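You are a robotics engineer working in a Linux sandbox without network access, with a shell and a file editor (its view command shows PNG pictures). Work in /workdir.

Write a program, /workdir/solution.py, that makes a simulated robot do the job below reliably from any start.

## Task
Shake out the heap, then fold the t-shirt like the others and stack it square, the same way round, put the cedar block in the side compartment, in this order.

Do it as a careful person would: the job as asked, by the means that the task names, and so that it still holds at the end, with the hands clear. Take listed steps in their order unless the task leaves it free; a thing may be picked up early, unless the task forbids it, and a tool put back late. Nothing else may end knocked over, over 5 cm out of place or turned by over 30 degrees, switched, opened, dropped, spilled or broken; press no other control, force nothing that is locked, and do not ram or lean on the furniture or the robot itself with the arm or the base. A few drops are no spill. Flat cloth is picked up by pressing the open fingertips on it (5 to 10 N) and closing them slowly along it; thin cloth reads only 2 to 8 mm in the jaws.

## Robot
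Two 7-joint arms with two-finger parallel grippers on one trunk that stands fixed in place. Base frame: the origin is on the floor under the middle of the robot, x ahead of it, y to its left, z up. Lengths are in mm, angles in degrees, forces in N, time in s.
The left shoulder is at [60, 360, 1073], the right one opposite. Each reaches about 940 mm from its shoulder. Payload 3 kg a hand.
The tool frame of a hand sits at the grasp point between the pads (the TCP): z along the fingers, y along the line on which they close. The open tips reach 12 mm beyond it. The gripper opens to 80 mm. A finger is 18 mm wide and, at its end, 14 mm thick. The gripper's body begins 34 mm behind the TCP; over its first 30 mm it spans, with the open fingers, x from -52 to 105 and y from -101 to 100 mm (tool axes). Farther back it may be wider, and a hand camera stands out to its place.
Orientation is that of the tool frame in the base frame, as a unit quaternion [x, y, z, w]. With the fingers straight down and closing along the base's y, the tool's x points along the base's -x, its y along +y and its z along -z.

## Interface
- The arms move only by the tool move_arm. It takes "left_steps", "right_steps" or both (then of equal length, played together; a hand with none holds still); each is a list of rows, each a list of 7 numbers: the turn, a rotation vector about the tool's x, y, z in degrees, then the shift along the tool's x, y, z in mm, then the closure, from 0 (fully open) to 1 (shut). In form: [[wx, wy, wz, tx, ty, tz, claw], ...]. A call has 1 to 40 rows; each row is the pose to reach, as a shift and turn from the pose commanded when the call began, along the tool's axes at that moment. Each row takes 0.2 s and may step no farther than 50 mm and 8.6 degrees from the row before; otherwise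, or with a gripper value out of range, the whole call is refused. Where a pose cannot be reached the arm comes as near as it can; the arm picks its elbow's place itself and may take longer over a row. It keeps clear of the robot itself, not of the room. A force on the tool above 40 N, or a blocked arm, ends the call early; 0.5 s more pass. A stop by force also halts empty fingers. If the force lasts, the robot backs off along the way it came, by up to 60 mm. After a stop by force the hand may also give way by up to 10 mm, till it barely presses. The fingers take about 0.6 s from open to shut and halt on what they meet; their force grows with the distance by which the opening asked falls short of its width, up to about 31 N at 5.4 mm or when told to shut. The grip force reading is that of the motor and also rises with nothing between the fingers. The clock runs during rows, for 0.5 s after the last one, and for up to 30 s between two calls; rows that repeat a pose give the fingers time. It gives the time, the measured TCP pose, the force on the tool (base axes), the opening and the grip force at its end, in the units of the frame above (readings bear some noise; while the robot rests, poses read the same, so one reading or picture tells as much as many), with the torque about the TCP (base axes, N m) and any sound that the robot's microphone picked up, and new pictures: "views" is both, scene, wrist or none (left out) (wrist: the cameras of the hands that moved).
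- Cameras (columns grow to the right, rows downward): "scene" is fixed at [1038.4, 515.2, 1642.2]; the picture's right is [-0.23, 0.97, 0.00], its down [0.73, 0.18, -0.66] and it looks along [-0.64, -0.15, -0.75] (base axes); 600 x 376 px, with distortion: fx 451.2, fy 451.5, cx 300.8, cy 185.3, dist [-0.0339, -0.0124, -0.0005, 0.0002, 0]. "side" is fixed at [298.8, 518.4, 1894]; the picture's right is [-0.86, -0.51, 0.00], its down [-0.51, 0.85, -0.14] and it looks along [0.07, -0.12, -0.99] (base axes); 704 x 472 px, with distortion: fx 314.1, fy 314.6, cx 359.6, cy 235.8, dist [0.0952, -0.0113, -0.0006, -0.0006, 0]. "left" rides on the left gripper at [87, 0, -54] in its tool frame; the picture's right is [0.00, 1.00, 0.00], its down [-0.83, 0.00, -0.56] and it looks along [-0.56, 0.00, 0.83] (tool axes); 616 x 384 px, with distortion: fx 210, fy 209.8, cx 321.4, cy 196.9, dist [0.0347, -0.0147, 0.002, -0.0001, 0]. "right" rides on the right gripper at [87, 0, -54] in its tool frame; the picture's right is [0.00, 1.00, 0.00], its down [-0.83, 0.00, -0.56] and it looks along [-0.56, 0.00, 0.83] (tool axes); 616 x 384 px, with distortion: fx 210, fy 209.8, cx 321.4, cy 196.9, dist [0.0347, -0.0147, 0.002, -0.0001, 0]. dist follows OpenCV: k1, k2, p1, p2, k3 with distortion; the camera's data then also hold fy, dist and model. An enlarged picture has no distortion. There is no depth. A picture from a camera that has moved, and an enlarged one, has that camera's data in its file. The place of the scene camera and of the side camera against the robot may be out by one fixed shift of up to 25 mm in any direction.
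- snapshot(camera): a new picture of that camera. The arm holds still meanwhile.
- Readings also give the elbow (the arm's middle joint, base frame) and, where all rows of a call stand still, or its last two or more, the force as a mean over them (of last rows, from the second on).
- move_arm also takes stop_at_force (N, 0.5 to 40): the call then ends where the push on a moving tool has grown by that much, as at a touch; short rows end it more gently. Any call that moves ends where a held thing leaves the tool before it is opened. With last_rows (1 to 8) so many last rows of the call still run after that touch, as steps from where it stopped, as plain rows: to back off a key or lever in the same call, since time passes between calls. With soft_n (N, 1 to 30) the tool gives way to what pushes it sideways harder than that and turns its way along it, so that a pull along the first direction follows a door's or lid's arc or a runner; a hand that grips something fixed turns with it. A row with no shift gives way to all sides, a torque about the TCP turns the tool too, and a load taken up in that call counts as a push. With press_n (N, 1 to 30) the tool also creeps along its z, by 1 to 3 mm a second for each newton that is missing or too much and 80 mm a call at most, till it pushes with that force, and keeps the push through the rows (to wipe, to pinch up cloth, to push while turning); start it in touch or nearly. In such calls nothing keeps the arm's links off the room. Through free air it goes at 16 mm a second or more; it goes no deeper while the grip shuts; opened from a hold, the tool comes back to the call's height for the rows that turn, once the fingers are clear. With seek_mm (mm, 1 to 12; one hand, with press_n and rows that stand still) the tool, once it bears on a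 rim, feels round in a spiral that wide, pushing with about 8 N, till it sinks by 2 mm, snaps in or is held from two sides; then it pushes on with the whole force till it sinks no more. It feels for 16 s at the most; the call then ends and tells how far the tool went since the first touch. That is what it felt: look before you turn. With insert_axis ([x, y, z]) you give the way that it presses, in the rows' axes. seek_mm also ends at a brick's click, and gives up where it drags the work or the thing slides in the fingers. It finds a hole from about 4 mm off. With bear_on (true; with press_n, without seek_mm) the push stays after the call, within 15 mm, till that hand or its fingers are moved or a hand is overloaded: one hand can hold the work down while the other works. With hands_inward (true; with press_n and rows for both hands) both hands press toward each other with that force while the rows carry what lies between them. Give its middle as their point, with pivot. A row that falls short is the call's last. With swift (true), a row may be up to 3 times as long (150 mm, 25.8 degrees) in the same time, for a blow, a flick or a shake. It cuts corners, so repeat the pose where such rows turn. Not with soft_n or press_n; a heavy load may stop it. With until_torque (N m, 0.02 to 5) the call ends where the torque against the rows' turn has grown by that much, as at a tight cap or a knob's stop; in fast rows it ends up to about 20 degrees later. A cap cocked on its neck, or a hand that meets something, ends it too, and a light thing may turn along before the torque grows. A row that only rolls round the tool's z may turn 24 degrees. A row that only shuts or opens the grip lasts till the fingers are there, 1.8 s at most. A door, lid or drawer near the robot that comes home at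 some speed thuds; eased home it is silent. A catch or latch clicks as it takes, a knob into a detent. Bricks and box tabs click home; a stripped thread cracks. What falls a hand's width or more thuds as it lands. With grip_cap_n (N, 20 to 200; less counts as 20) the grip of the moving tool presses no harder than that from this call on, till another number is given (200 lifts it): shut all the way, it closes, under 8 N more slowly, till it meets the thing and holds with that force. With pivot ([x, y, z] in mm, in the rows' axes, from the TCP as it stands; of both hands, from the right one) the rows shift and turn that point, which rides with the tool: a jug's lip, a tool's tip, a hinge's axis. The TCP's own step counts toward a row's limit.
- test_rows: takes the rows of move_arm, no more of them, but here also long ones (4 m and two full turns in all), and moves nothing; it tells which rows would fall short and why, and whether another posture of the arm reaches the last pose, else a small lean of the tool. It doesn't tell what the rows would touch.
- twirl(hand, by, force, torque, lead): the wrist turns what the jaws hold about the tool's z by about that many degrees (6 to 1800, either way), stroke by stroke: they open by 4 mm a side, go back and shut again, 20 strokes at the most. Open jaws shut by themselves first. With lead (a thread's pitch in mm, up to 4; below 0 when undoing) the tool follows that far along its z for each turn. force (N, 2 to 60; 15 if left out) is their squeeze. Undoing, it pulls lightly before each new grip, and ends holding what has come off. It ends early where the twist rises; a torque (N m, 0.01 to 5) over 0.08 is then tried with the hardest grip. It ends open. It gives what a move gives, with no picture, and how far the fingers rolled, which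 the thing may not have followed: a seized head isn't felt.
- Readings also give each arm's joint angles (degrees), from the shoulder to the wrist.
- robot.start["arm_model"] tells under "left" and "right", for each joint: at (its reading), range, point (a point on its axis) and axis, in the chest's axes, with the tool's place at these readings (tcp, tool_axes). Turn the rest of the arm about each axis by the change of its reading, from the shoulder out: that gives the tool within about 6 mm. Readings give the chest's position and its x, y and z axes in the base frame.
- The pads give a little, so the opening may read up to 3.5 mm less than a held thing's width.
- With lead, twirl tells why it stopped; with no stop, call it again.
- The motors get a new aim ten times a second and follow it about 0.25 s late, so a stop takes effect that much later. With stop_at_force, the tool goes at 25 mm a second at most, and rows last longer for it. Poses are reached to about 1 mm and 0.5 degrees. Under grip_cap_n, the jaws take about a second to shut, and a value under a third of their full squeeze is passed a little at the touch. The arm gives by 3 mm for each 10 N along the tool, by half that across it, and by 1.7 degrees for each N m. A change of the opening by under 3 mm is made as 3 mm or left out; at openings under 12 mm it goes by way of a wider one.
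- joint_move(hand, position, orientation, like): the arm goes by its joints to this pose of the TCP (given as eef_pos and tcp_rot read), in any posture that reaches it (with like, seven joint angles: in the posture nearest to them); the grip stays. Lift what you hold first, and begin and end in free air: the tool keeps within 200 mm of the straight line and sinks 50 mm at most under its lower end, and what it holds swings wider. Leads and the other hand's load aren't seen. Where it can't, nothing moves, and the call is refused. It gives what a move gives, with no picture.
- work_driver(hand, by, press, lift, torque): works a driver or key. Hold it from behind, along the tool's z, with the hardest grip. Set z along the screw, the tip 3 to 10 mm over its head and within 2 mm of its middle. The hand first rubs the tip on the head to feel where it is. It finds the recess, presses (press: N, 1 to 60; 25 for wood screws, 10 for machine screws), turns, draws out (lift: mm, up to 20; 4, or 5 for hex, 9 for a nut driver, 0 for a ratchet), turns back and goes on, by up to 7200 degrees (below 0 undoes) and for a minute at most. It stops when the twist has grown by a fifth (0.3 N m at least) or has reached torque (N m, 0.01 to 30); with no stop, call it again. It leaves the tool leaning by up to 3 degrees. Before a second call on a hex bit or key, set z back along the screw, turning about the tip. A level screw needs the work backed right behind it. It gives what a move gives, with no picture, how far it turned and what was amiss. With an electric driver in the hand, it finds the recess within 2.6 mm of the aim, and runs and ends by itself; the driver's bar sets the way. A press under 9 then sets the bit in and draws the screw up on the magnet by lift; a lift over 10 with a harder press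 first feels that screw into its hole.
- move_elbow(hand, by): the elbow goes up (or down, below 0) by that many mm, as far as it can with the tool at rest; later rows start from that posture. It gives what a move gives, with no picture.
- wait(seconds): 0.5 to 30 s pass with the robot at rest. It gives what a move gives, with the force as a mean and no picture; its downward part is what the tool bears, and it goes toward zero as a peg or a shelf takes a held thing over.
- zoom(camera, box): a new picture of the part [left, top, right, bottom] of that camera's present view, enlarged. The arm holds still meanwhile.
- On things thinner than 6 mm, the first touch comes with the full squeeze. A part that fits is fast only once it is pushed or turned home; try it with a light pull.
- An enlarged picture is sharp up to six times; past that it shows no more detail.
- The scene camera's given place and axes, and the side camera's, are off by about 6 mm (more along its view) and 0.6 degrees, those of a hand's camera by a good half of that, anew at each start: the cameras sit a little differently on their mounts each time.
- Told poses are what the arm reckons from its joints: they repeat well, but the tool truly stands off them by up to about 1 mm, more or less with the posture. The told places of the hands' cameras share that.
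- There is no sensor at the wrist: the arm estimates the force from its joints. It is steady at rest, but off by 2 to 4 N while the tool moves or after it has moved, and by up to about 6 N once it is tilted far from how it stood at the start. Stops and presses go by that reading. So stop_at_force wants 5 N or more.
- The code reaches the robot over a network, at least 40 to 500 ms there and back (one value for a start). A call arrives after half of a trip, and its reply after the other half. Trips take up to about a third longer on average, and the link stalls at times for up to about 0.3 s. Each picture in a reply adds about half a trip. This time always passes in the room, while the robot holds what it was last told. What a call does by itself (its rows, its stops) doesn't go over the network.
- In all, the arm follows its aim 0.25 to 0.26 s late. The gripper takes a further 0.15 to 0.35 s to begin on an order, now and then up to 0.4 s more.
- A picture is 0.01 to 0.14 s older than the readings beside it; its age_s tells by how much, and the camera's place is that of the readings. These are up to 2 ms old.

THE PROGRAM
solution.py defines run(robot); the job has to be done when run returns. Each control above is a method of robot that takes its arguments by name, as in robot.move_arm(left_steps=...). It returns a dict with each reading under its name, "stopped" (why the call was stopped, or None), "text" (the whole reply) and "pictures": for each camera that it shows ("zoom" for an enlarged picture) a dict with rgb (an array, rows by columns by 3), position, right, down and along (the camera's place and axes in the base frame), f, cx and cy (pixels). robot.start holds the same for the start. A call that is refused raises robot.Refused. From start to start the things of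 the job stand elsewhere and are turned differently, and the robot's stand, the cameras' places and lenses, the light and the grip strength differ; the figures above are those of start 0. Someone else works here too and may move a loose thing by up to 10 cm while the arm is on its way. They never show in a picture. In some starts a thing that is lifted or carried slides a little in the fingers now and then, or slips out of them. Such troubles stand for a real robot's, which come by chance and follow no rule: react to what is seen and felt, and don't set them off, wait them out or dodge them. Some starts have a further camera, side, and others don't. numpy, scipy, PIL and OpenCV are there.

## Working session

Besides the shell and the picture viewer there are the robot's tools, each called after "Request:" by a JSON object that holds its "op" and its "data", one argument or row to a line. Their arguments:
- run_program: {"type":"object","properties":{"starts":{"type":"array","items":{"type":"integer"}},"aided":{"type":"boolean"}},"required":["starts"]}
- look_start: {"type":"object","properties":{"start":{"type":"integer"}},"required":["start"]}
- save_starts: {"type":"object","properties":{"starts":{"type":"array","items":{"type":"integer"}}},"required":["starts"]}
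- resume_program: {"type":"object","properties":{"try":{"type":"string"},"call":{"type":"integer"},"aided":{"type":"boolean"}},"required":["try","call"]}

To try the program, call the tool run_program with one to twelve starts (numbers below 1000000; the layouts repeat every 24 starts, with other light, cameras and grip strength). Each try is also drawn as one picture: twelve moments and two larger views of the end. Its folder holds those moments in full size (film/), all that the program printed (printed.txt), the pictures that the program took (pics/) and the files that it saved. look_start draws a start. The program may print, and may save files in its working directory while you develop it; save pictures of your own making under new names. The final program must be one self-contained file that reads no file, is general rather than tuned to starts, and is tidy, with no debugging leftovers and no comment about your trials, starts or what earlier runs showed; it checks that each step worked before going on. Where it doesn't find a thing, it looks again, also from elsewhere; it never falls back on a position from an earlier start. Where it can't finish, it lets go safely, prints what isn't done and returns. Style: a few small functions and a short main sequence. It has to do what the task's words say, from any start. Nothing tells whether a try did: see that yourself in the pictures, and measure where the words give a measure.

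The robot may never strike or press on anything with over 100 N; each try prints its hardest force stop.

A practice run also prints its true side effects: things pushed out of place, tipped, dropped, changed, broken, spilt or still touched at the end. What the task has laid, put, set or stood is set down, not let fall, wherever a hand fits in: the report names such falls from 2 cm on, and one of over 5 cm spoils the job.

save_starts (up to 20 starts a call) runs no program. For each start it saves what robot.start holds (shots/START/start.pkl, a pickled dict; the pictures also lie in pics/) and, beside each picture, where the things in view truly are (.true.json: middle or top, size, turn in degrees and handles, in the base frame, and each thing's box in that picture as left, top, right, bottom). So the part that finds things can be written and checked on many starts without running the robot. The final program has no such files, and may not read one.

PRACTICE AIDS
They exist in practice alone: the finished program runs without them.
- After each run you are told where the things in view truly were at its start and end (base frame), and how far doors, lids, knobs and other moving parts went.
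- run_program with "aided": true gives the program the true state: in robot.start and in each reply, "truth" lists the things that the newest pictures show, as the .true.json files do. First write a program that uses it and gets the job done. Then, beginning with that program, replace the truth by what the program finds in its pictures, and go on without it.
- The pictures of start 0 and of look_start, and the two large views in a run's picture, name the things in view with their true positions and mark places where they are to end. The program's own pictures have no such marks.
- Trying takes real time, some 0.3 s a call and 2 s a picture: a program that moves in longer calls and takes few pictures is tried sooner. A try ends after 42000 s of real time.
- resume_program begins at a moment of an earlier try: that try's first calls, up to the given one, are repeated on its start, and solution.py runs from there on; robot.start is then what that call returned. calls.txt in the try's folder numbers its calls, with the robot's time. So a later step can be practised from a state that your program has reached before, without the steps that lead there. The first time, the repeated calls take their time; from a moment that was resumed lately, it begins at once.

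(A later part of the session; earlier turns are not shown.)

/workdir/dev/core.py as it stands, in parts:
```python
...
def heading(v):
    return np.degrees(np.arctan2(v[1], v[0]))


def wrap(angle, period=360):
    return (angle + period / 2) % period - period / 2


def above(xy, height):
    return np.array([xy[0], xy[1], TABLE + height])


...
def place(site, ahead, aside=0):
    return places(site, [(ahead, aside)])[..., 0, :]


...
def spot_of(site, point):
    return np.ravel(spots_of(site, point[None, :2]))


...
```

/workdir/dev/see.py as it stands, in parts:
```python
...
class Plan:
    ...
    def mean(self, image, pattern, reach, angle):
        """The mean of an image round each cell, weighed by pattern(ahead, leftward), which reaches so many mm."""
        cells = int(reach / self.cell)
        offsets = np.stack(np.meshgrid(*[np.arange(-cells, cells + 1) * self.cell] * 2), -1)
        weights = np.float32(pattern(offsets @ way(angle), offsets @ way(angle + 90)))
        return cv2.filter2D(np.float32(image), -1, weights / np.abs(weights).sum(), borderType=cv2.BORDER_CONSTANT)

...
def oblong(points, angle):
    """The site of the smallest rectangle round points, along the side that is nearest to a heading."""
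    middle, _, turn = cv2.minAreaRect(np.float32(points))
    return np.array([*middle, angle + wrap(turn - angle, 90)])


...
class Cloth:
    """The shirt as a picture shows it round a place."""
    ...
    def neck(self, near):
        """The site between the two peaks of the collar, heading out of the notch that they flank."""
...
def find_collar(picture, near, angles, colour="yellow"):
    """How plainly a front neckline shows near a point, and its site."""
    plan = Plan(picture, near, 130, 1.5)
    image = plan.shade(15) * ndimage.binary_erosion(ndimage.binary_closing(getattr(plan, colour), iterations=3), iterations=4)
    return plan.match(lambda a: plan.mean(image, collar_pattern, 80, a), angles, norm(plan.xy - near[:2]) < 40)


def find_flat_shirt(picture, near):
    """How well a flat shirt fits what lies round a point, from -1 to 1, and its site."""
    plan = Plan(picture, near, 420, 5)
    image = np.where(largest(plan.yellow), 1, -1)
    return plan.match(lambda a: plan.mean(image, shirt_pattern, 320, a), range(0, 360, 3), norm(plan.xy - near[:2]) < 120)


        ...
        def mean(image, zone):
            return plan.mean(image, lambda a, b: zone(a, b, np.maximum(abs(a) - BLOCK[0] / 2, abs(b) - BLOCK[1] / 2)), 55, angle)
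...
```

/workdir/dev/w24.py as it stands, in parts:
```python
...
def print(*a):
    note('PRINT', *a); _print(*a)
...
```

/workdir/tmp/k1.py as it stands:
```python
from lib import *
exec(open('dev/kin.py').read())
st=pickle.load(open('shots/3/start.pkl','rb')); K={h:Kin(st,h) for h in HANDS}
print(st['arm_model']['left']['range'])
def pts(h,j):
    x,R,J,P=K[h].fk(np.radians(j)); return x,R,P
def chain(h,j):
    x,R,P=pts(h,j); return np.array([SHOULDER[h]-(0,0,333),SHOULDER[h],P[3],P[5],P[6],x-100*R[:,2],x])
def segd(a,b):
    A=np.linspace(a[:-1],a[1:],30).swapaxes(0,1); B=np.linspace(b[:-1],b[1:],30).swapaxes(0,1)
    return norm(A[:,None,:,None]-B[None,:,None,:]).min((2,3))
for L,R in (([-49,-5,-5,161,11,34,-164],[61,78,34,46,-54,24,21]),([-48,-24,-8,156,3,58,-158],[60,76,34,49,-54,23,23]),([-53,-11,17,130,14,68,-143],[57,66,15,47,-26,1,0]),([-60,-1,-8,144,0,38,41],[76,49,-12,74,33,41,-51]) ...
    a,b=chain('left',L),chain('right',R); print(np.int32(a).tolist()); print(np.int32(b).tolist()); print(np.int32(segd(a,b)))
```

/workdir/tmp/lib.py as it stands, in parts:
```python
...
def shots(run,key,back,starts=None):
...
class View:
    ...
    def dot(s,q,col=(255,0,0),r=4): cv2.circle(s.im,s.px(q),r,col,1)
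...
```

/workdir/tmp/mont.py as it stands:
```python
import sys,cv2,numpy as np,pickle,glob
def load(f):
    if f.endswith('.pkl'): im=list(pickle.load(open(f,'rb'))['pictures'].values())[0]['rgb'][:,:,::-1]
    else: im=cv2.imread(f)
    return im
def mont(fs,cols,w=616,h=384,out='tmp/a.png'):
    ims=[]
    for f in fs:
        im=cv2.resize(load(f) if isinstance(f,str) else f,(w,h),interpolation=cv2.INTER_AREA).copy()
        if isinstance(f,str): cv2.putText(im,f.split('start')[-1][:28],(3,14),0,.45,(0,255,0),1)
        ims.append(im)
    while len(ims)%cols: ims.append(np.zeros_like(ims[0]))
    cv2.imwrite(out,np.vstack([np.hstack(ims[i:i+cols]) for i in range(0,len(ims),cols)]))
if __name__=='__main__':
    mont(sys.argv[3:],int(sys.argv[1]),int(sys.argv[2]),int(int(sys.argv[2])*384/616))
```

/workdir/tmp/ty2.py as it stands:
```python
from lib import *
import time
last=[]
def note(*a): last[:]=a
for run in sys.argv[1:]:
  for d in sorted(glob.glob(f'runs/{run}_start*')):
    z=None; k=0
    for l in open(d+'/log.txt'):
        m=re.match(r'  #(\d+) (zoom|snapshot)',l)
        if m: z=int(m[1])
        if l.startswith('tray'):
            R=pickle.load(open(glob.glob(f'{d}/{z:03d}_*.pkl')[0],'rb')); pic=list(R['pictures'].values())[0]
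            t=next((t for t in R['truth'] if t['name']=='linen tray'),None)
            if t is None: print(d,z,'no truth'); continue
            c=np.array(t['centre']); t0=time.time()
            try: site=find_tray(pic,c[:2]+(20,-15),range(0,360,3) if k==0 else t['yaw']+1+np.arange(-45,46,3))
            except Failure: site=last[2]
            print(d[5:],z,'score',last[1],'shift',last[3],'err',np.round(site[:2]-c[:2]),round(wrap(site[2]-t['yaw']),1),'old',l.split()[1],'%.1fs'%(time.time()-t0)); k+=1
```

```bash
cd /workdir; sed -i 's/^def note(\*a): last\[:\]=a/import lib\nlib.note=lambda *a: last.__setitem__(slice(None),a)/' tmp/ty2.py; cd tmp; python3 ty2.py 024 023 2>&1 | tail -90
```

```text
024_start219 100 score 0.148 shift 0 err [-2.  1.] -0.5 old 0.14 1.6s
024_start219 109 score 0.143 shift 0 err [-2.  1.] 0.5 old 0.144 1.2s
024_start220 14 score 0.131 shift 0 err [-4. -5.] 0.5 old 0.131 3.6s
024_start220 136 score 0.133 shift 0 err [-6. -3.] 0.5 old 0.135 1.2s
024_start220 138 score 0.129 shift 0 err [-4. -3.] 0.5 old 0.134 1.2s
024_start220 147 score 0.141 shift 0 err [-6. -1.] 0.5 old 0.137 1.2s
024_start220 164 score 0.135 shift 0 err [-6. -1.] 0.5 old 0.135 1.4s
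024_start220 173 score 0.126 shift 0 err [-6. -5.] -0.5 old 0.131 1.2s
024_start221 14 score 0.126 shift 4 err [ 0. -3.] 0.0 old 0.124 3.7s
024_start224 14 score 0.124 shift 8 err [0. 5.] 0.0 old 0.077 3.6s
024_start227 14 score 0.143 shift 12 err [4. 1.] -0.5 old 0.045 3.7s
024_start227 154 score 0.142 shift 12 err [ 4. -1.] -0.5 old 0.05 1.2s
024_start227 156 score 0.141 shift 12 err [4. 1.] -0.5 old 0.046 1.4s
024_start227 164 score 0.135 shift 12 err [ 4. -1.] -0.5 old 0.048 1.1s
024_start227 172 score 0.143 shift 12 err [4. 1.] -0.5 old 0.047 1.2s
024_start227 180 score 0.142 shift 12 err [4. 1.] -0.5 old 0.048 1.1s
024_start227 182 score 0.141 shift 12 err [ 4. -1.] -0.5 old 0.046 1.1s
024_start228 14 score 0.144 shift 4 err [8. 1.] 0.5 old 0.136 3.5s
024_start230 14 score 0.135 shift 4 err [-4.  1.] -0.5 old 0.127 3.6s
024_start230 139 score 0.14 shift 4 err [-2.  1.] -0.5 old 0.124 1.2s
024_start230 141 score 0.14 shift 4 err [-2.  3.] -0.5 old 0.125 1.2s
024_start230 150 score 0.148 shift 4 err [-2.  3.] 0.0 old 0.12 1.2s
024_start231 14 score 0.13 shift -4 err [ 0. -1.] -0.5 old 0.117 3.9s
024_start231 140 score 0.133 shift -4 err [ 0. -1.] -0.5 old 0.122 1.2s
024_start231 142 score 0.133 shift -4 err [ 0. -1.] -0.5 old 0.118 1.2s
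024_start231 151 score 0.138 shift -4 err [ 0. -1.] 0.5 old 0.117 1.3s
024_start231 168 score 0.135 shift -4 err [ 0. -1.] 0.5 old 0.113 1.3s
024_start231 177 score 0.127 shift -4 err [ 0. -1.] 0.0 old 0.112 1.2s
024_start239 14 score 0.127 shift 8 err [-2.  3.] 0.0 old 0.108 3.7s
024_start239 140 score 0.13 shift 8 err [-2.  1.] 0.0 old 0.11 1.2s
024_start239 142 score 0.127 shift 8 err [-2.  1.] 0.0 old 0.111 1.2s
024_start239 151 score 0.138 shift 4 err [-2.  1.] 0.0 old 0.113 1.2s
024_start239 168 score 0.135 shift 8 err [-2.  1.] 0.0 old 0.1 1.2s
024_start239 177 score 0.125 shift 8 err [-2.  1.] 0.0 old 0.107 1.2s
023_start192 14 score 0.126 shift 0 err [4. 1.] 0.0 old 0.122 3.7s
023_start193 14 score 0.142 shift 8 err [0. 1.] 0.5 old 0.071 3.6s
023_start193 134 score 0.147 shift 8 err [ 0. -1.] 0.5 old 0.075 1.2s
023_start193 136 score 0.147 shift 8 err [ 0. -1.] 0.5 old 0.077 1.2s
023_start193 145 score 0.143 shift 8 err [0. 1.] 0.0 old 0.09 1.2s
023_start193 162 score 0.142 shift 8 err [ 0. -1.] 0.0 old 0.087 1.2s
023_start193 171 score 0.136 shift 8 err [ 0. -1.] 0.0 old 0.074 1.2s
023_start194 14 score 0.133 shift 0 err [0. 5.] -0.5 old 0.131 3.7s
023_start194 85 score 0.133 shift 0 err [0. 5.] -0.5 old 0.134 1.2s
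023_start194 87 score 0.136 shift 0 err [0. 5.] -0.5 old 0.134 1.2s
023_start194 96 score 0.138 shift 0 err [2. 3.] 0.5 old 0.14 1.1s
023_start194 113 score 0.127 shift 0 err [2. 3.] 0.5 old 0.132 1.2s
023_start194 122 score 0.127 shift 0 err [0. 3.] 0.5 old 0.129 1.2s
023_start195 14 score 0.132 shift 4 err [0. 1.] 0.0 old 0.115 3.5s
023_start195 85 score 0.149 shift 4 err [2. 1.] 0.0 old 0.132 1.2s
023_start195 87 score 0.15 shift 4 err [2. 1.] 0.0 old 0.133 1.3s
023_start195 97 score 0.142 shift 4 err [4. 1.] 0.0 old 0.139 1.2s
023_start195 114 score 0.141 shift 4 err [4. 1.] 0.0 old 0.138 1.2s
023_start195 123 score 0.146 shift 4 err [2. 1.] 0.0 old 0.131 1.2s
023_start195 197 score 0.15 shift 4 err [2. 3.] 0.0 old 0.134 1.2s
023_start195 199 score 0.151 shift 4 err [2. 3.] 0.0 old 0.133 1.2s
023_start196 14 score 0.132 shift 4 err [4. 3.] 0.0 old 0.13 3.5s
023_start196 84 score 0.131 shift 0 err [4. 1.] 0.0 old 0.127 1.2s
023_start196 86 score 0.13 shift 0 err [4. 1.] 0.0 old 0.128 1.2s
023_start196 95 score 0.139 shift 0 err [4. 1.] -0.5 old 0.137 1.2s
023_start196 112 score 0.13 shift 0 err [4. 1.] -0.5 old 0.131 1.1s
023_start196 121 score 0.119 shift 0 err [4. 1.] -0.5 old 0.119 1.2s
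023_start197 14 score 0.134 shift 12 err [2. 5.] 0.5 old 0.071 5.0s
023_start197 85 score 0.13 shift 8 err [2. 3.] 0.0 old 0.07 1.3s
023_start197 87 score 0.128 shift 8 err [2. 3.] 0.0 old 0.072 1.3s
023_start197 96 score 0.144 shift 8 err [2. 3.] 0.0 old 0.085 1.3s
023_start197 114 score 0.132 shift 8 err [2. 3.] 0.0 old 0.069 1.5s
023_start197 123 score 0.124 shift 8 err [2. 3.] 0.5 old 0.061 1.4s
023_start197 200 score 0.13 shift 8 err [2. 3.] 0.5 old 0.07 2.0s
023_start197 202 score 0.132 shift 8 err [2. 3.] 0.5 old 0.072 1.6s
023_start200 14 score 0.12 shift 0 err [-2.  3.] 0.0 old 0.116 3.9s
023_start200 85 score 0.13 shift 0 err [-2.  3.] 0.0 old 0.128 1.3s
023_start200 87 score 0.132 shift 0 err [-2.  3.] 0.0 old 0.13 1.3s
023_start200 96 score 0.136 shift 0 err [-2.  5.] 0.0 old 0.128 1.3s
023_start200 113 score 0.121 shift 0 err [-2.  5.] 0.0 old 0.116 1.2s
023_start200 122 score 0.113 shift 0 err [-4.  3.] 0.5 old 0.112 1.2s
023_start203 14 score 0.145 shift 4 err [-2.  3.] 0.0 old 0.119 3.6s
023_start204 14 score 0.139 shift 0 err [ 0. -1.] 0.5 old 0.146 3.8s
023_start205 14 score 0.135 shift -4 err [0. 3.] -1.0 old 0.123 3.7s
023_start205 85 score 0.143 shift -4 err [0. 3.] -1.0 old 0.129 1.3s
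023_start205 87 score 0.143 shift -4 err [0. 3.] -1.0 old 0.129 1.2s
023_start205 96 score 0.142 shift -8 err [0. 3.] -1.0 old 0.118 1.3s
023_start205 113 score 0.133 shift -8 err [0. 5.] -1.0 old 0.113 1.4s
023_start205 122 score 0.122 shift -4 err [-2.  5.] -0.5 old 0.12 1.3s
023_start206 14 score 0.133 shift 0 err [-2. -5.] -0.5 old 0.131 3.8s
023_start207 14 score 0.141 shift 4 err [10.  5.] -0.5 old 0.132 3.7s
023_start207 141 score 0.139 shift 4 err [10.  3.] -0.5 old 0.138 1.4s
023_start207 143 score 0.139 shift 4 err [10.  3.] -0.5 old 0.137 1.2s
023_start207 152 score 0.147 shift 0 err [10.  1.] -0.5 old 0.145 1.2s
023_start207 169 score 0.13 shift 0 err [10.  1.] -0.5 old 0.129 1.3s
023_start207 178 score 0.127 shift 4 err [10.  5.] 0.5 old 0.117 1.2s
```

```bash
cd /workdir; sed -n 96,194p runs/024_start219/log.txt | cut -c1-250; python3 tmp/k1.py | tail -40
```

```text
  #63 t=173.7 (4240) 11 R[ 676 -399 1182] F[0 0 3] o80.0 j[ 12  27 -22  64   8 108  -8] 
  #64 t=177.5 (4249) joint_move L[ 436  642 1214] F[1 0 1] o80.0 j[-47  -2  10  97   0 106   0] 
  #65 zoom left [[232, 436, 736], [505, 420, 791], [573, 750, 786], [246, 692, 781]] [322 811 782] 0.84 803.0
flat 0.88 [346.5 610.   93. ]
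  #66 zoom left [[232, 436, 736], [505, 420, 791], [573, 750, 786], [246, 692, 781]] [322 811 782] 0.84 803.0
band [ 41   8  -5 -11  -7  -4   0  28  39  32  31  13   0  -5  -5  -3]
neck [317.5 824.   95.7] [497.5 422. ] 142 [-206.2    0.8] [41.2]
  #67 t=181.4 (4261) joint_move L[238 788 934] F[ 1 -1  1] o80.0 j[-60  -2  -7 144   0  38  42] 
  #68 t=182.9 (4265) 1 L[238 788 934] F[ 1 -1  1] o40.0 j[-60  -2  -7 144   0  38  41] 
  #69 t=185.8 (4272) joint_move R[361 394 923] F[ 0 -1  1] o80.0 j[ 76  49 -13  73  33  42 -52] 
  #70 t=187.3 (4275) 1 R[361 394 923] F[-1  0 -1] o58.0 j[ 76  49 -13  74  33  41 -52] 
  #71 t=188.7 (4278) 6 L[238 789 930] F[ 1  1 -2] o40.0 j[-60  -1  -8 144   0  38  41] R[362 395 920] F[0 3 0] o58.0 j[ 76  49 -12  74  33  41 -51] stopped in row 2 (left hand): the arm was blocked (arm near the other arm); the commanded pose is now 
  #73 t=193.1 (4290) joint_move R[362 395 920] F[ 0  1 -1] o58.0 j[ 27  72  66  70 -61  51 -10] 
  #74 t=195.1 (4306) 6 L[238 788 804] F[0 1 1] o40.0 j[-60  18  -6 144   6  19  37] R[353 446 805] F[ 0 -1  1] o58.0 j[ 47  88  61  40 -58  50 -20] 
  #75 t=205.1 (4628) 10 L[238 789 795] F[2 0 8] o4.8 j[-60  20  -6 143   7  17  36] R[352 453 797] F[ 0 -1  8] o3.2 j[ 53  92  61  28 -55  52 -24] 
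  #76 move_arm None [[335, 437, 1057], [372, 441, 1070], [319, 674, 908], [229, 749, 1056]] [ 238  787 1129] 0.17 1217.0
  #76 t=208.1 (4717) 10 L[ 239  785 1216] F[ 2  0 -1] o3.2 j[-57 -20  -8 119  -3  78  44] R[ 353  459 1215] F[0 0 0] o3.0 j[ 42  55  62  50 -59  50  -9] 
  #77 move_arm None [[463, 63, 1069], [482, 7, 1076], [678, 182, 905], [714, 285, 1058]] [ 766  288 1127] 0.17 1222.0
  #77 t=213.3 (4849) 20 L[ 763  288 1216] F[ 0 -1  0] o3.2 j[-11  34  29  53 -16  94  56] R[ 512   49 1221] F[1 1 1] o3.0 j[-33  22  88  94 -25  77  24] 
  #78 t=216.1 (4929) 1 L[ 783  307 1220] F[-1 -2  0] o3.2 j[-11  36  28  49 -17  92  54] R[ 493   27 1220] F[5 4 1] o3.0 j[-44  21  99  99 -23  78  24] stopped in row 1 (right hand): the force on the tool changed by as much as was asked; the commande
taut 344 402
  #79 t=217.1 (4954) 1 L[ 779  306 1219] F[ 0 -1 -2] o3.2 j[-12  34  29  52 -16  91  54] R[ 496   31 1220] F[0 2 2] o3.0 j[-42  21  96  97 -23  79  24] 
  #80 move_arm None [[484, 64, 1079], [458, -10, 1076], [690, 168, 928], [718, 276, 1066]] [ 770  287 1139] 0.14 1222.0
  #80 t=219.9 (5036) 8 L[ 778  305 1220] F[ 0  0 -1] o3.2 j[-11  34  27  52 -16  90  54] R[ 497   31 1220] F[1 2 2] o3.0 j[-41  21  96  97 -22  78  23] 
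  #81 move_arm None [[517, 93, 676], [485, 58, 659], [636, 208, 781], [755, 243, 782]] [760 298 791] 0.37 813.0
  #81 t=226.0 (5200) 26 L[723 356 801] F[0 0 0] o3.2 j[-20  43  22 102 -24  37  59] R[448  87 800] F[-1  0  3] o3.0 j[  2  43  43 120 -66  27  61] 
  #82 t=227.5 (5259) 1 L[723 356 800] F[0 0 0] o24.2 j[-20  43  22 102 -24  37  59] R[448  87 799] F[-1  0  3] o24.0 j[  2  43  43 120 -66  27  61] 
  #83 t=229.6 (5317) 4 L[722 355 930] F[1 1 0] o80.0 j[-25  30  28 103 -18  49  55] R[442  79 928] F[-1  0  1] o79.8 j[-14  29  64 126 -46  35  47] 
  #84 t=233.3 (5356) joint_move L[  16 1000 1142] F[ 0 -1  0] o80.0 j[-92  30  -3  63   1 104  -1] 
  #85 t=236.0 (5364) joint_move R[ 577  113 1166] F[ 2  4 -2] o79.8 j[42 27  1 68 -1 84  0] 
  #86 zoom right [[601, 114, 651], [608, 78, 596], [635, 207, 781], [754, 242, 783]] [756 292 796] 0.3 813.0
strip [605.8 151.3  41.5] neck [214.   -1.6] -12 [[0, 0, -72, -77, -77, -78, -76], [0, 0, 77, 77, 75, 75, 77]]
  #87 t=238.6 (5373) 6 R[ 676 -400 1182] F[0 0 2] o79.8 j[  8  26 -17  64   5 108  -7] 
  #88 t=240.6 (5380) 2 L[  98  960 1147] F[3 0 2] o80.0 j[-86  24  -1  72   0 105   0] 
  #89 zoom left [[601, 114, 651], [608, 78, 596], [635, 207, 781], [754, 242, 783]] [756 292 796] 0.3 813.0
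tray 0.151 [ 87.3 908.  320. ]
site [ 339.   529.4 -101.2] [  4 134 223 232 245 148  25  -3  26   0  25]
  #90 t=244.3 (5393) 1 L[  92  970 1146] F[1 0 1] o80.0 j[-86  26  -1  69   0 106   0] 
  #91 zoom left [[601, 114, 651], [608, 78, 596], [635, 207, 781], [754, 242, 783]] [756 292 796] 0.3 813.0
tray 0.15 [ 87.3 908.  320. ]
  #92 t=247.3 (5403) 5 L[198 813 911] F[2 1 0] o40.0 j[-75   2   4 144 -22  32  -3] 
  #93 t=248.9 (5407) 4 L[199 814 826] F[1 2 2] o40.0 j[-78  15   4 143 -36  21   9] 
  #94 t=250.7 (5412) 2 L[200 814 801] F[1 0 1] o40.0 j[-76  20   1 141 -39  18  13] 
  #95 t=252.2 (5418) 1 L[200 814 801] F[0 0 1] o8.0 j[-77  20   2 141 -38  18  12] 
  #96 move_arm None [[601, 114, 651], [608, 78, 596], [635, 207, 781], [754, 242, 783]] [756 292 796] 0.3 813.0
  #96 t=254.4 (5431) 18 L[232 685 802] F[-1  0  4] o8.4 j[-63  10  -2 157 -58  17  22] stopped in row 7 (left hand): the force on the tool passed its limit at 49 N (the readings are from after the 
  #97 t=255.7 (5436) 1 L[232 686 802] F[1 1 0] o24.4 j[-63  10  -2 157 -58  17  23] 
  #98 t=258.3 (5444) 4 L[241 678 930] F[2 0 2] o79.6 j[-57 -18   1 162 -26  36  -4] 
  #99 t=260.2 (5450) 5 L[ 285  887 1145] F[1 0 1] o79.6 j[-59  18  -9  82   2 102  -2] 
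  #100 zoom left [[601, 114, 651], [608, 78, 596], [635, 207, 781], [754, 242, 783]] [756 292 796] 0.3 813.0
tray 0.14 [152.5 814.5 -58.3]
  #101 t=263.0 (5460) 5 L[230 690 910] F[0 1 0] o39.6 j[-61 -14  -1 164 -25  26  -8] 
  #102 t=264.6 (5464) 4 L[230 690 826] F[2 1 1] o39.6 j[-66   4  -2 160 -51  12  14] 
  #103 t=266.4 (5469) 2 L[229 691 800] F[2 1 0] o39.6 j[-64  10  -5 157 -61  10  23] 
  #104 t=268.0 (5474) 1 L[229 691 801] F[2 2 3] o8.0 j[-65  10  -4 158 -58  10  20] 
  #105 move_arm None [[601, 114, 651], [608, 78, 596], [635, 207, 781], [754, 242, 783]] [756 292 796] 0.3 813.0
  #105 t=271.3 (5488) 13 L[310 388 802] F[-2 13 21] o8.4 j[-27   1  25 168 -32  34  17] 
  #106 t=273.5 (5494) 1 L[310 388 803] F[1 1 0] o24.0 j[-27   1  25 168 -31  33  16] 
  #107 t=275.6 (5499) 4 L[324 372 923] F[1 1 1] o79.6 j[-16 -26  24 166  -6  58  -4] 
  #108 t=277.3 (5503) 5 L[ 440  594 1136] F[ 2 -1  2] o79.6 j[-35   0   3 106   0 104   0] 
  #109 zoom left [[601, 114, 651], [608, 78, 596], [635, 207, 781], [754, 242, 783]] [756 292 796] 0.3 813.0
tray 0.144 [332.9 535.7 -99.7]
  #110 t=280.9 (5513) joint_move L[549 220 936] F[0 0 0] o79.6 j[-52   4  67 143  10  25 -45] 
  #111 t=282.4 (5516) 1 L[549 220 936] F[0 0 0] o67.6 j[-53   5  67 143  10  25 -45] 
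  #112 t=285.2 (5523) joint_move R[663  83 936] F[-1 -1  1] o79.8 j[  6  54  44  70 -22  68 -86] 
  #113 t=286.8 (5526) 1 R[663  82 936] F[-1  1  1] o67.8 j[  5  54  44  70 -22  68 -86] 
  #114 t=288.8 (5542) 6 L[569 196 810] F[1 1 1] o67.6 j[-18  28  30 136 -26   9 -18] R[642 107 810] F[1 1 2] o67.8 j[ 10  64  39  72 -25  56 -84] 
  #115 t=300.1 (6010) 12 L[572 192 798] F[0 1 2] o6.8 j[-16  30  27 135 -27   8 -18] R[640 111 798] F[-1  0  4] o7.2 j[ 11  65  38  71 -25  55 -84] stopped in row 10 (right hand): the held thing left the tool; the commanded pose is now the measured o
  #116 t=306.0 (6252) 1 L[572 192 798] F[1 0 2] o6.4 j[-16  30  27 135 -27   8 -18] R[640 111 798] F[-1  0  3] o6.8 j[ 11  65  38  71 -25  55 -84] 
  #117 move_arm None [[580, 129, 697], [600, 53, 680], [600, 164, 781], [718, 209, 782]] [710 261 797] 0.26 893.0
  #117 t=307.6 (6322) 4 L[572 194 879] F[ 2  0 -1] o6.4 j[-30  19  44 139 -17  14 -24] R[641 109 879] F[1 2 1] o6.6 j[  3  52  42  90 -27  37 -81] 
  #118 move_arm None [[598, 147, 880], [618, 76, 863], [605, 153, 957], [628, 145, 872]] [632 177 881] 0.11 1085.0
  #118 t=310.1 (6435) 7 L[ 570  193 1070] F[-1  0  0] o6.4 j[-47 -17  61 131  32  47 -56] R[ 642  109 1071] F[0 1 1] o6.6 j[ -1  39  51  83 -18  56 -83] 
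  #119 move_arm None [[443, 545, 874], [409, 519, 876], [445, 541, 956], [445, 534, 863]] [465 521 893] 0.1 1086.0
  #119 t=315.6 (6639) 23 L[ 455  598 1064] F[0 0 1] o6.2 j[ -53  -11   17  130   14   68 -143] R[ 436  491 1066] F[ 3  1 -1] o6.4 j[ 57  66  15  47 -26   1   0] 
  #120 move_arm None [[413, 558, 836], [392, 509, 828], [342, 550, 853], [448, 555, 827]] [438 553 837] 0.25 882.0
  #120 t=320.8 (6861) 15 L[263 626 856] F[ 1 -1  2] o6.4 j[ -49   -5   -5  161   11   34 -164] R[253 518 864] F[0 0 2] o6.4 j[ 61  78  34  46 -54  24  21]  right hand out of reach, approached as far as the arm can: row 15 (row 15: the arm would meet 
  #121 t=321.8 (6920) 1 L[264 626 856] F[ 1 -1  2] o6.4 j[ -49   -5   -5  161   10   33 -164] R[253 518 865] F[0 0 2] o6.4 j[ 61  78  34  46 -54  24  21]  right hand out of reach, approached as far as the arm can: row 1 (row 1: the arm would meet the
  #122 t=322.8 (6972) 1 L[262 626 856] F[ 1 -1  2] o6.4 j[ -49   -5   -5  162   10   34 -164] R[252 518 864] F[1 0 1] o6.4 j[ 61  78  34  46 -54  24  21]  right hand out of reach, approached as far as the arm can: row 1 (row 1: the arm would meet the
  #123 t=323.8 (7025) 1 L[263 626 856] F[ 1 -1  2] o6.4 j[ -49   -5   -5  162   10   33 -164] R[252 518 864] F[1 1 0] o6.4 j[ 61  78  34  46 -54  24  21]  right hand out of reach, approached as far as the arm can: row 1 (row 1: the arm would meet the
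  #124 t=324.8 (7078) 1 L[263 625 856] F[ 0 -1  2] o6.4 j[ -49   -5   -5  162   10   33 -164] R[252 518 864] F[1 0 1] o6.4 j[ 61  78  34  46 -54  24  21]  right hand out of reach, approached as far as the arm can: row 1 (row 1: the arm would meet the
  #125 t=325.7 (7128) 1 L[263 626 856] F[ 1 -2  2] o6.4 j[ -49   -5   -5  162   10   33 -164] R[252 518 864] F[1 1 1] o6.4 j[ 61  78  34  46 -54  24  21]  right hand out of reach, approached as far as the arm can: row 1 (row 1: the arm would meet the
AGAIN an arm could not get where it was to go ['  File "solution.py", line 862, in carry', '    ~~~~~~~~~^^^^^^^^^^^^^^^^^^', '    raise Failure("an arm could not get where it was to go")']
PRINT Beginning the shirt again: an arm could not get where it was to go.
  #126 t=331.5 (7370) 1 L[263 626 855] F[ 0 -1  1] o24.4 j[ -49   -5   -5  162   10   33 -164] 
  #127 t=333.6 (7443) 4 L[263 634 984] F[2 0 0] o80.0 j[ -48  -24   -8  156    3   58 -158] 
  #128 t=339.4 (7614) 1 R[252 518 864] F[1 2 0] o24.4 j[ 61  78  34  46 -54  24  21] 
  #129 t=340.4 (7643) 4 R[252 515 869] F[1 0 0] o24.4 j[ 60  76  34  49 -54  23  23]  right hand out of reach, approached as far as the arm can: row 1 (row 1: the arm would meet the other arm; short by 23.0 mm and 0.0 degrees)
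  #131 t=341.6 (7682) 4 R[252 515 869] F[1 0 0] o24.4 j[ 60  76  34  49 -54  23  23]  right hand out of reach, approached as far as the arm can: row 1 (row 1: the arm would meet the other arm; short by 26.0 mm and 0.0 degrees)
  #132 t=342.6 (7714) 4 R[252 515 869] F[1 0 0] o24.4 j[ 60  76  34  49 -54  23  23]  right hand out of reach, approached as far as the arm can: row 1 (row 1: the arm would meet the other arm; short by 26.0 mm and 0.0 degrees)
  #133 t=343.6 (7743) 4 R[252 515 869] F[1 0 0] o24.4 j[ 60  76  34  49 -54  23  23]  right hand out of reach, approached as far as the arm can: row 1 (row 1: the arm would meet the other arm; short by 26.0 mm and 0.0 degrees)
  #134 t=344.6 (7772) 4 R[252 515 869] F[1 0 0] o24.4 j[ 60  76  34  49 -54  23  23]  right hand out of reach, approached as far as the arm can: row 1 (row 1: the arm would meet the other arm; short by 26.0 mm and 0.0 degrees)
  #135 t=345.5 (7799) 4 R[252 515 869] F[1 0 0] o24.4 j[ 60  76  34  49 -54  23  23]  right hand out of reach, approached as far as the arm can: row 1 (row 1: the arm would meet the other arm; short by 26.0 mm and 0.0 degrees)
  #136 t=347.2 (7849) 3 R[252 515 869] F[1 0 1] o80.0 j[ 60  76  34  49 -54  23  23]  right hand out of reach, approached as far as the arm can: row 1 (row 1: the arm would meet the other arm; short by 33.0 mm and 0.0 degrees)
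  #138 t=348.5 (7889) 3 R[252 515 869] F[1 0 0] o80.0 j[ 60  76  34  49 -54  23  23]  right hand out of reach, approached as far as the arm can: row 1 (row 1: the arm would meet the other arm; short by 33.0 mm and 0.0 degrees)
  #139 t=349.4 (7918) 3 R[252 515 869] F[1 0 0] o80.0 j[ 60  76  34  49 -54  23  23]  right hand out of reach, approached as far as the arm can: row 1 (row 1: the arm would meet the other arm; short by 33.0 mm and 0.0 degrees)
  #140 t=350.4 (7945) 3 R[252 515 869] F[1 0 0] o80.0 j[ 60  76  34  49 -54  23  23]  right hand out of reach, approached as far as the arm can: row 1 (row 1: the arm would meet the other arm; short by 33.0 mm and 0.0 degrees)
  #141 t=351.4 (7971) 3 R[252 515 869] F[1 0 0] o80.0 j[ 60  76  34  49 -54  23  23]  right hand out of reach, approached as far as the arm can: row 1 (row 1: the arm would meet the other arm; short by 33.0 mm and 0.0 degrees)
  #142 t=352.4 (7997) 3 R[252 515 869] F[1 0 0] o80.0 j[ 60  76  34  49 -54  23  23]  right hand out of reach, approached as far as the arm can: row 1 (row 1: the arm would meet the other arm; short by 33.0 mm and 0.0 degrees)
[[-164.0, 164.0], [-99.0, 99.0], [-164.0, 164.0], [6.0, 174.0], [-164.0, 164.0], [-33.0, 179.0], [-209.0, 119.0]]
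[[60, 360, 740], [60, 360, 1073], [89, 405, 1394], [228, 591, 1077], [266, 647, 956], [266, 647, 956], [266, 627, 858]]
[[60, -360, 740], [60, -360, 1073], [176, -54, 1071], [241, 316, 962], [237, 452, 935], [237, 452, 935], [251, 516, 860]]
[[ 720  430  187  180  199  199]
 [ 720  430  216  215  242  242]
 [ 831  564  296  199  199  199]
 [ 966  648  298  186  186  163]
 [1028  717  331  198  198  163]
 [1008  716  326  189  189  111]]
[[60, 360, 740], [60, 360, 1073], [15, 327, 1394], [217, 600, 1198], [263, 651, 1077], [263, 651, 1077], [262, 630, 979]]
[[60, -360, 740], [60, -360, 1073], [181, -57, 1083], [243, 313, 969], [236, 449, 943], [236, 449, 943], [249, 514, 868]]
[[ 720  434  189  180  197  197]
 [ 716  433  215  212  236  236]
 [ 760  522  360  296  296  296]
 [ 981  668  353  243  243  241]
 [1031  713  355  243  243  241]
 [1011  700  318  186  186  161]]
[[60, 360, 740], [60, 360, 1073], [89, 359, 1398], [387, 586, 1281], [453, 622, 1164], [453, 622, 1164], [453, 601, 1066]]
[[60, -360, 740], [60, -360, 1073], [216, -79, 1128], [376, 273, 1061], [408, 402, 1100], [408, 402, 1100], [442, 488, 1061]]
[[ 720  469  323  327  352  352]
 [ 720  464  322  327  347  347]
 [ 789  530  361  256  256  245]
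 [1022  703  369  232  232  169]
 [1062  741  372  233  233  169]
 [1039  723  337  207  207  114]]
[[60, 360, 740], [60, 360, 1073], [87, 431, 1390], [199, 706, 1133], [232, 786, 1024], [232, 786, 1024], [231, 784, 924]]
[[60, -360, 740], [60, -360, 1073], [146, -81, 1219], [304, 252, 1085], [356, 355, 1008], [356, 355, 1008], [349, 395, 917]]
[[ 720  473  267  267  296  291]
 [ 720  470  267  267  303  303]
 [ 853  544  392  386  386  386]
 [1077  794  468  404  404  402]
 [1159  893  542  448  448  422]
 [1157  893  542  448  448  406]]
```

```bash
cd /workdir; cat > tmp/nk.py <<'E'
from lib import *
import lib
rows=[]
for run in ['018','019','023','024']:
    for name,pic,t,l in shots(run,'flat',1):
        if t is None: continue
        c=np.mean(t['own_corners'],0)
        try:
            cloth=Cloth(pic,above(c,6),400); fit,site=find_flat_shirt(pic,above(c,6))
        except Failure: continue
        if fit<0.77: continue
        H0,H1,S2,S3=np.array(t['own_corners'],float)[:,:2]
        up=np.sign(np.cross(np.r_[H1-H0,0],np.r_[S3-H0,0])[2])
        try: neck=cloth.neck(place(site,205)); ns=np.round(spot_of(site,neck)); nd=round(wrap(neck[2]-site[2]))
        except Failure: ns=None; nd=None
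        s,col=find_collar(pic,above(place(site,205),6),site[2]+np.arange(-15,16,5))
        print(run,name,'fit %.2f'%fit,'up',up,'truth',np.round(spot_of(site,np.array(t['neck']))),'neck',ns,nd,'collar %.3f'%s,np.round(spot_of(site,col)),round(wrap(col[2]-site[2])))
E
cd tmp; python3 nk.py 2>&1 | tail -90
```

```text
018 145/68 fit 0.88 up 1.0 truth [201.  33.] neck [203.  32.] 18 collar 0.040 [195.  32.] 15
018 146/68 fit 0.88 up 1.0 truth [202.  29.] neck [213.  28.] 6 collar 0.030 [208.  24.] 15
018 147/67 fit 0.90 up 1.0 truth [207.   9.] neck [214.   5.] 7 collar 0.045 [197.   3.] 10
018 148/68 fit 0.83 up 1.0 truth [191.  41.] neck [207.  53.] 10 collar 0.020 [214.  38.] 15
018 153/64 fit 0.87 up 1.0 truth [200.  25.] neck [218.  29.] 7 collar 0.041 [198.  23.] 10
018 155/65 fit 0.86 up 1.0 truth [200.  20.] neck [216.  25.] 7 collar 0.051 [170.  10.] 15
018 157/64 fit 0.78 up 1.0 truth [193.  -6.] neck [222.  13.] 6 collar 0.045 [219.  16.] 0
018 159/64 fit 0.89 up 1.0 truth [199.  -0.] neck [210.   4.] 2 collar 0.037 [200.   5.] 0
018 159/230 fit 0.81 up 1.0 truth [153.   1.] neck None None collar 0.037 [207.  17.] -5
018 167/64 fit 0.88 up 1.0 truth [191.  32.] neck [211.  35.] 8 collar 0.032 [200.  31.] 15
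018 167/172 fit 0.81 up 1.0 truth [196.  64.] neck [215.  66.] 13 collar 0.013 [177.  27.] 15
019 169/64 fit 0.86 up 1.0 truth [209.   4.] neck [218.   7.] 6 collar 0.045 [205.   5.] 0
019 169/251 fit 0.83 up 1.0 truth [215.  -6.] neck [220.  -4.] 4 collar 0.044 [196.  -4.] 0
019 170/64 fit 0.88 up 1.0 truth [194.  12.] neck [213.  16.] 4 collar 0.040 [230.  14.] -5
019 171/93 fit 0.80 up 1.0 truth [172.  28.] neck [182.  33.] 16 collar 0.037 [201.  37.] 0
019 171/214 fit 0.83 up 1.0 truth [193.  20.] neck [209.  24.] 5 collar 0.049 [177.   9.] 5
019 171/267 fit 0.88 up 1.0 truth [193.   1.] neck [206.   1.] 4 collar 0.034 [204.  -4.] 15
019 172/64 fit 0.89 up 1.0 truth [206.  16.] neck [213.  17.] 8 collar 0.039 [198.  11.] 10
019 172/175 fit 0.91 up 1.0 truth [201.  11.] neck [208.  14.] 9 collar 0.034 [188.  14.] 5
019 173/104 fit 0.89 up -1.0 truth [201.   1.] neck [219.  -5.] 2 collar 0.036 [237. -16.] -10
019 173/260 fit 0.82 up 1.0 truth [175.   2.] neck None None collar 0.034 [214.  13.] -5
019 176/64 fit 0.85 up 1.0 truth [209. -13.] neck [221. -15.] -2 collar 0.041 [207. -15.] 5
019 176/272 fit 0.87 up -1.0 truth [207. -12.] neck [219.  -8.] 2 collar 0.028 [233.   3.] 15
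019 177/80 fit 0.83 up 1.0 truth [199.   7.] neck [217.  11.] 2 collar 0.046 [207.  11.] 0
019 178/107 fit 0.85 up -1.0 truth [182.  -4.] neck [184.  -0.] -1 collar 0.020 [200.  39.] -15
019 179/64 fit 0.84 up 1.0 truth [204.  46.] neck [215.  45.] 8 collar 0.028 [202.  40.] 15
019 179/220 fit 0.81 up 1.0 truth [207.  49.] neck [215.  50.] 10 collar 0.046 [192.  38.] 15
019 181/90 fit 0.91 up 1.0 truth [205. -14.] neck [215. -10.] 0 collar 0.039 [207. -12.] 10
019 183/116 fit 0.83 up 1.0 truth [194.   6.] neck [214.   8.] 5 collar 0.047 [202.  16.] 10
023 193/64 fit 0.79 up 1.0 truth [193.  41.] neck [205.  50.] 12 collar 0.030 [202.  39.] 15
023 193/115 fit 0.88 up 1.0 truth [204. -20.] neck [215. -19.] -1 collar 0.039 [202. -15.] 0
023 194/64 fit 0.89 up 1.0 truth [195.  23.] neck [212.  24.] 8 collar 0.035 [203.  18.] 10
023 194/174 fit 0.90 up 1.0 truth [197. -18.] neck [212. -18.] 0 collar 0.035 [201. -17.] 0
023 195/65 fit 0.88 up 1.0 truth [202.  20.] neck [213.  19.] 5 collar 0.039 [203.  12.] 15
023 195/176 fit 0.88 up 1.0 truth [195.  36.] neck [206.  34.] 10 collar 0.045 [181.  31.] 10
023 196/64 fit 0.84 up 1.0 truth [201.  36.] neck [215.  33.] 6 collar 0.042 [230.  30.] -5
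023 196/176 fit 0.80 up -1.0 truth [197.  -2.] neck [209.   4.] 3 collar 0.046 [192.  20.] -15
023 197/64 fit 0.86 up 1.0 truth [203. -10.] neck [222.  -8.] 1 collar 0.037 [209.  -5.] 0
023 197/179 fit 0.92 up 1.0 truth [200.  19.] neck [217.  21.] 7 collar 0.041 [200.  15.] 10
023 200/64 fit 0.85 up 1.0 truth [194.   3.] neck [214.   4.] 1 collar 0.037 [206.   8.] 5
023 200/172 fit 0.79 up 1.0 truth [170. -48.] neck [190. -51.] -6 collar 0.032 [199.  33.] 15
023 203/64 fit 0.79 up 1.0 truth [198.  66.] neck [217.  69.] 9 collar 0.021 [192. -27.] 15
023 203/170 fit 0.81 up -1.0 truth [182.  61.] neck [194.  73.] -2 collar 0.034 [185. -12.] 0
023 204/120 fit 0.85 up 1.0 truth [182.  -3.] neck [200.  -2.] 3 collar 0.038 [169.  11.] 10
023 205/64 fit 0.90 up 1.0 truth [201.  10.] neck [213.   5.] 3 collar 0.035 [203.   3.] 15
023 206/64 fit 0.90 up 1.0 truth [208.  -5.] neck [218.  -4.] 3 collar 0.042 [210.  -4.] 0
023 207/64 fit 0.84 up 1.0 truth [188.  28.] neck [203.  27.] 9 collar 0.051 [220.  28.] 5
023 207/118 fit 0.84 up 1.0 truth [180.  54.] neck [196.  55.] 10 collar 0.026 [209.  39.] 15
024 216/168 fit 0.80 up -1.0 truth [116.  46.] neck None None collar 0.041 [197.  38.] 15
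024 217/116 fit 0.87 up 1.0 truth [215.   3.] neck [218.   7.] 9 collar 0.040 [198.  16.] 0
024 218/64 fit 0.84 up 1.0 truth [197.  22.] neck [208.  27.] 8 collar 0.040 [195.  22.] 10
024 218/167 fit 0.82 up 1.0 truth [196.  50.] neck [204.  55.] 9 collar 0.017 [197.  38.] 10
024 219/65 fit 0.88 up 1.0 truth [198.  17.] neck [210.  21.] 5 collar 0.042 [200.  15.] 15
024 220/64 fit 0.90 up 1.0 truth [204.   1.] neck [213.   8.] 4 collar 0.039 [195.   7.] 5
024 220/115 fit 0.90 up 1.0 truth [208.  -0.] neck [216.   7.] 3 collar 0.040 [203.   6.] 10
024 224/64 fit 0.86 up 1.0 truth [198.  -2.] neck [215.   5.] 5 collar 0.040 [203.   4.] 10
024 227/64 fit 0.84 up 1.0 truth [203.  25.] neck [218.  25.] 5 collar 0.046 [235.  24.] -5
024 227/134 fit 0.81 up 1.0 truth [188. -44.] neck [201. -44.] -6 collar 0.030 [188. -36.] 15
024 228/64 fit 0.86 up 1.0 truth [205.  39.] neck [212.  35.] 8 collar 0.041 [229.  32.] -10
024 228/188 fit 0.86 up -1.0 truth [209.  35.] neck [216.  26.] 2 collar 0.040 [237.  15.] -15
024 230/67 fit 0.86 up 1.0 truth [201.  16.] neck [220.  19.] 7 collar 0.040 [227.  19.] 10
024 230/118 fit 0.90 up 1.0 truth [199. -14.] neck [218. -12.] 0 collar 0.034 [206.   6.] -5
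024 231/64 fit 0.88 up 1.0 truth [210.   1.] neck [219.   2.] 6 collar 0.032 [202.   3.] 0
024 231/116 fit 0.90 up 1.0 truth [198.  -3.] neck [205.  -7.] 4 collar 0.045 [186.   3.] -10
024 239/64 fit 0.88 up 1.0 truth [198.  11.] neck [213.  20.] 5 collar 0.038 [212.  35.] 5
024 239/117 fit 0.89 up 1.0 truth [186.  23.] neck [201.  33.] 10 collar 0.035 [208.  33.] 15
```

```bash
cd /workdir; cat > tmp/nk2.py <<'E'
from lib import *
ims=[]
for run in ['018','019','023','024']:
    for name,pic,t,l in shots(run,'stack',1):
        if t is None: continue
        c=np.mean(t['own_corners'],0); nk=np.array(t['neck'])
        try: cloth=Cloth(pic,above(nk,60),300)
        except Failure: continue
        pts=cloth.points; site=oblong(pts,heading(nk[:2]-pts.mean(0)))
        try: neck=cloth.neck(place(site,114)); ns=np.round(spot_of(site,neck)); nd=round(wrap(neck[2]-site[2]))
        except Failure: ns=None; nd=None
        s,col=find_collar(pic,above(place(site,100),60),site[2]+np.arange(-15,16,5))
        s2,_=find_collar(pic,above(place(site,-100),60),site[2]+180+np.arange(-15,16,5))
        print(run,name,'truth',np.round(spot_of(site,nk)),'neck',ns,nd,'collar %.3f'%s,np.round(spot_of(site,col)),round(wrap(col[2]-site[2])),'rear %.3f'%s2)
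        v=View(pic,above(site,60),150,250,name); v.dot(col); ims.append(v.im)
cv2.imwrite('tmp/a.png',np.vstack([np.hstack((ims+[ims[0]*0]*7)[i:i+7]) for i in range(0,len(ims),7)]))
E
cd tmp; python3 nk2.py 2>&1 | tail -60
```

```text
018 145/117 truth [110.  -8.] neck [115.  -8.] -1 collar 0.032 [115.  -6.] -5 rear 0.036
018 146/115 truth [104.  -5.] neck [107.  11.] 2 collar 0.033 [113.  -4.] -5 rear 0.031
018 148/115 truth [99. -2.] neck [110.  -9.] 0 collar 0.033 [102.   8.] -10 rear 0.037
018 153/118 truth [122. -12.] neck None None collar 0.030 [113.   7.] 15 rear 0.032
018 155/117 truth [101.  -8.] neck [115.  -7.] -5 collar 0.034 [112.  -8.] -5 rear 0.027
018 159/114 truth [101.  -8.] neck [113.   5.] 0 collar 0.027 [112. -14.] -5 rear 0.028
018 167/111 truth [121.  24.] neck [ 94. -62.] -20 collar 0.057 [104.  22.] -15 rear 0.038
018 167/218 truth [105. -15.] neck [112.  -6.] 2 collar 0.040 [101. -17.] -15 rear 0.055
019 169/109 truth [95. -9.] neck [112.  -6.] 5 collar 0.039 [ 85. -20.] 15 rear 0.029
019 169/294 truth [104.   9.] neck [114.  10.] 0 collar 0.044 [99.  9.] -5 rear 0.036
019 171/147 truth [97.  3.] neck [108.   5.] -1 collar 0.037 [104.   3.] 5 rear 0.042
019 172/114 truth [116.  -0.] neck [102. -61.] -34 collar 0.032 [79. 17.] -5 rear 0.036
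019 177/127 truth [122.   3.] neck None None collar 0.048 [89. 20.] -5 rear 0.037
019 179/120 truth [112.   2.] neck None None collar 0.053 [110.   5.] -15 rear 0.037
019 179/266 truth [107.  -5.] neck [116.   1.] 0 collar 0.025 [118. -12.] 5 rear 0.038
019 183/163 truth [88. -5.] neck [113.  -4.] 0 collar 0.032 [109.  -8.] 0 rear 0.035
023 193/160 truth [104. -13.] neck [120. -13.] -1 collar 0.038 [135.  -6.] -15 rear 0.030
023 194/111 truth [105. -12.] neck [114.  -4.] 3 collar 0.037 [112. -11.] -5 rear 0.028
023 196/110 truth [98.  9.] neck [112.  13.] 6 collar 0.027 [133.  16.] -5 rear 0.028
023 197/112 truth [101.  -8.] neck [118.   0.] 0 collar 0.036 [111.  -7.] 15 rear 0.049
023 200/111 truth [107.  -5.] neck [114.   4.] 0 collar 0.036 [134.   8.] 15 rear 0.033
023 205/111 truth [104. -13.] neck [115. -10.] 0 collar 0.042 [113. -11.] -10 rear 0.044
023 207/167 truth [106.  -3.] neck [114.   4.] 2 collar 0.032 [112.   7.] -5 rear 0.045
024 217/161 truth [100.   1.] neck [111.  -1.] 0 collar 0.042 [106.   2.] 0 rear 0.039
024 220/162 truth [98.  2.] neck [102.   0.] 5 collar 0.037 [97. -3.] 5 rear 0.031
024 231/166 truth [100.  -4.] neck [108.  -1.] 6 collar 0.035 [101.  -7.] -15 rear 0.029
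024 239/166 truth [111. -19.] neck None None collar 0.039 [102. -16.] 5 rear 0.048
```

```bash
cd /workdir; diff dev/see_024.py dev/see.py | head -40; diff dev/core_024.py dev/core.py | wc -l; diff dev/job_024.py dev/job.py | wc -l
```

```text
185,187c185,186
<     """The tray's site, heading for its side compartment."""
<     plan = Plan(picture, above(near, TRAY_HEIGHT), 340)
<     image = plan.shade(12)
---
>     """The tray's site, heading for its side compartment. The camera may sit a little off along its view."""
>     shifts = (-12, 0, 12)
189,192c188,197
<         score, site = plan.match(lambda a: plan.mean(image, tray_pattern, 230, a), angles, norm(plan.xy - near[:2]) < 150)
<         angles = site[2] + np.arange(-2, 2.1, 0.5)
<     note("tray", round(score, 3), site)
<     if score < 0.04:
---
>         fits = []
>         for shift in shifts:
>             plan = Plan(dict(picture, position=picture["position"] + shift * np.array(picture["along"])),
>                         above(near, TRAY_HEIGHT), 340)
>             image, allowed = plan.shade(12), norm(plan.xy - near[:2]) < 150
>             fits.append((*plan.match(lambda a: plan.mean(image, tray_pattern, 230, a), angles, allowed), shift))
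>         score, site, shift = max(fits, key=lambda fit: fit[0])
>         shifts, angles = shift + np.array([-4, 0, 4]), site[2] + np.arange(-2, 2.1, 0.5)
>     note("tray", round(score, 3), site, shift)
>     if score < 0.06:
0
0
```

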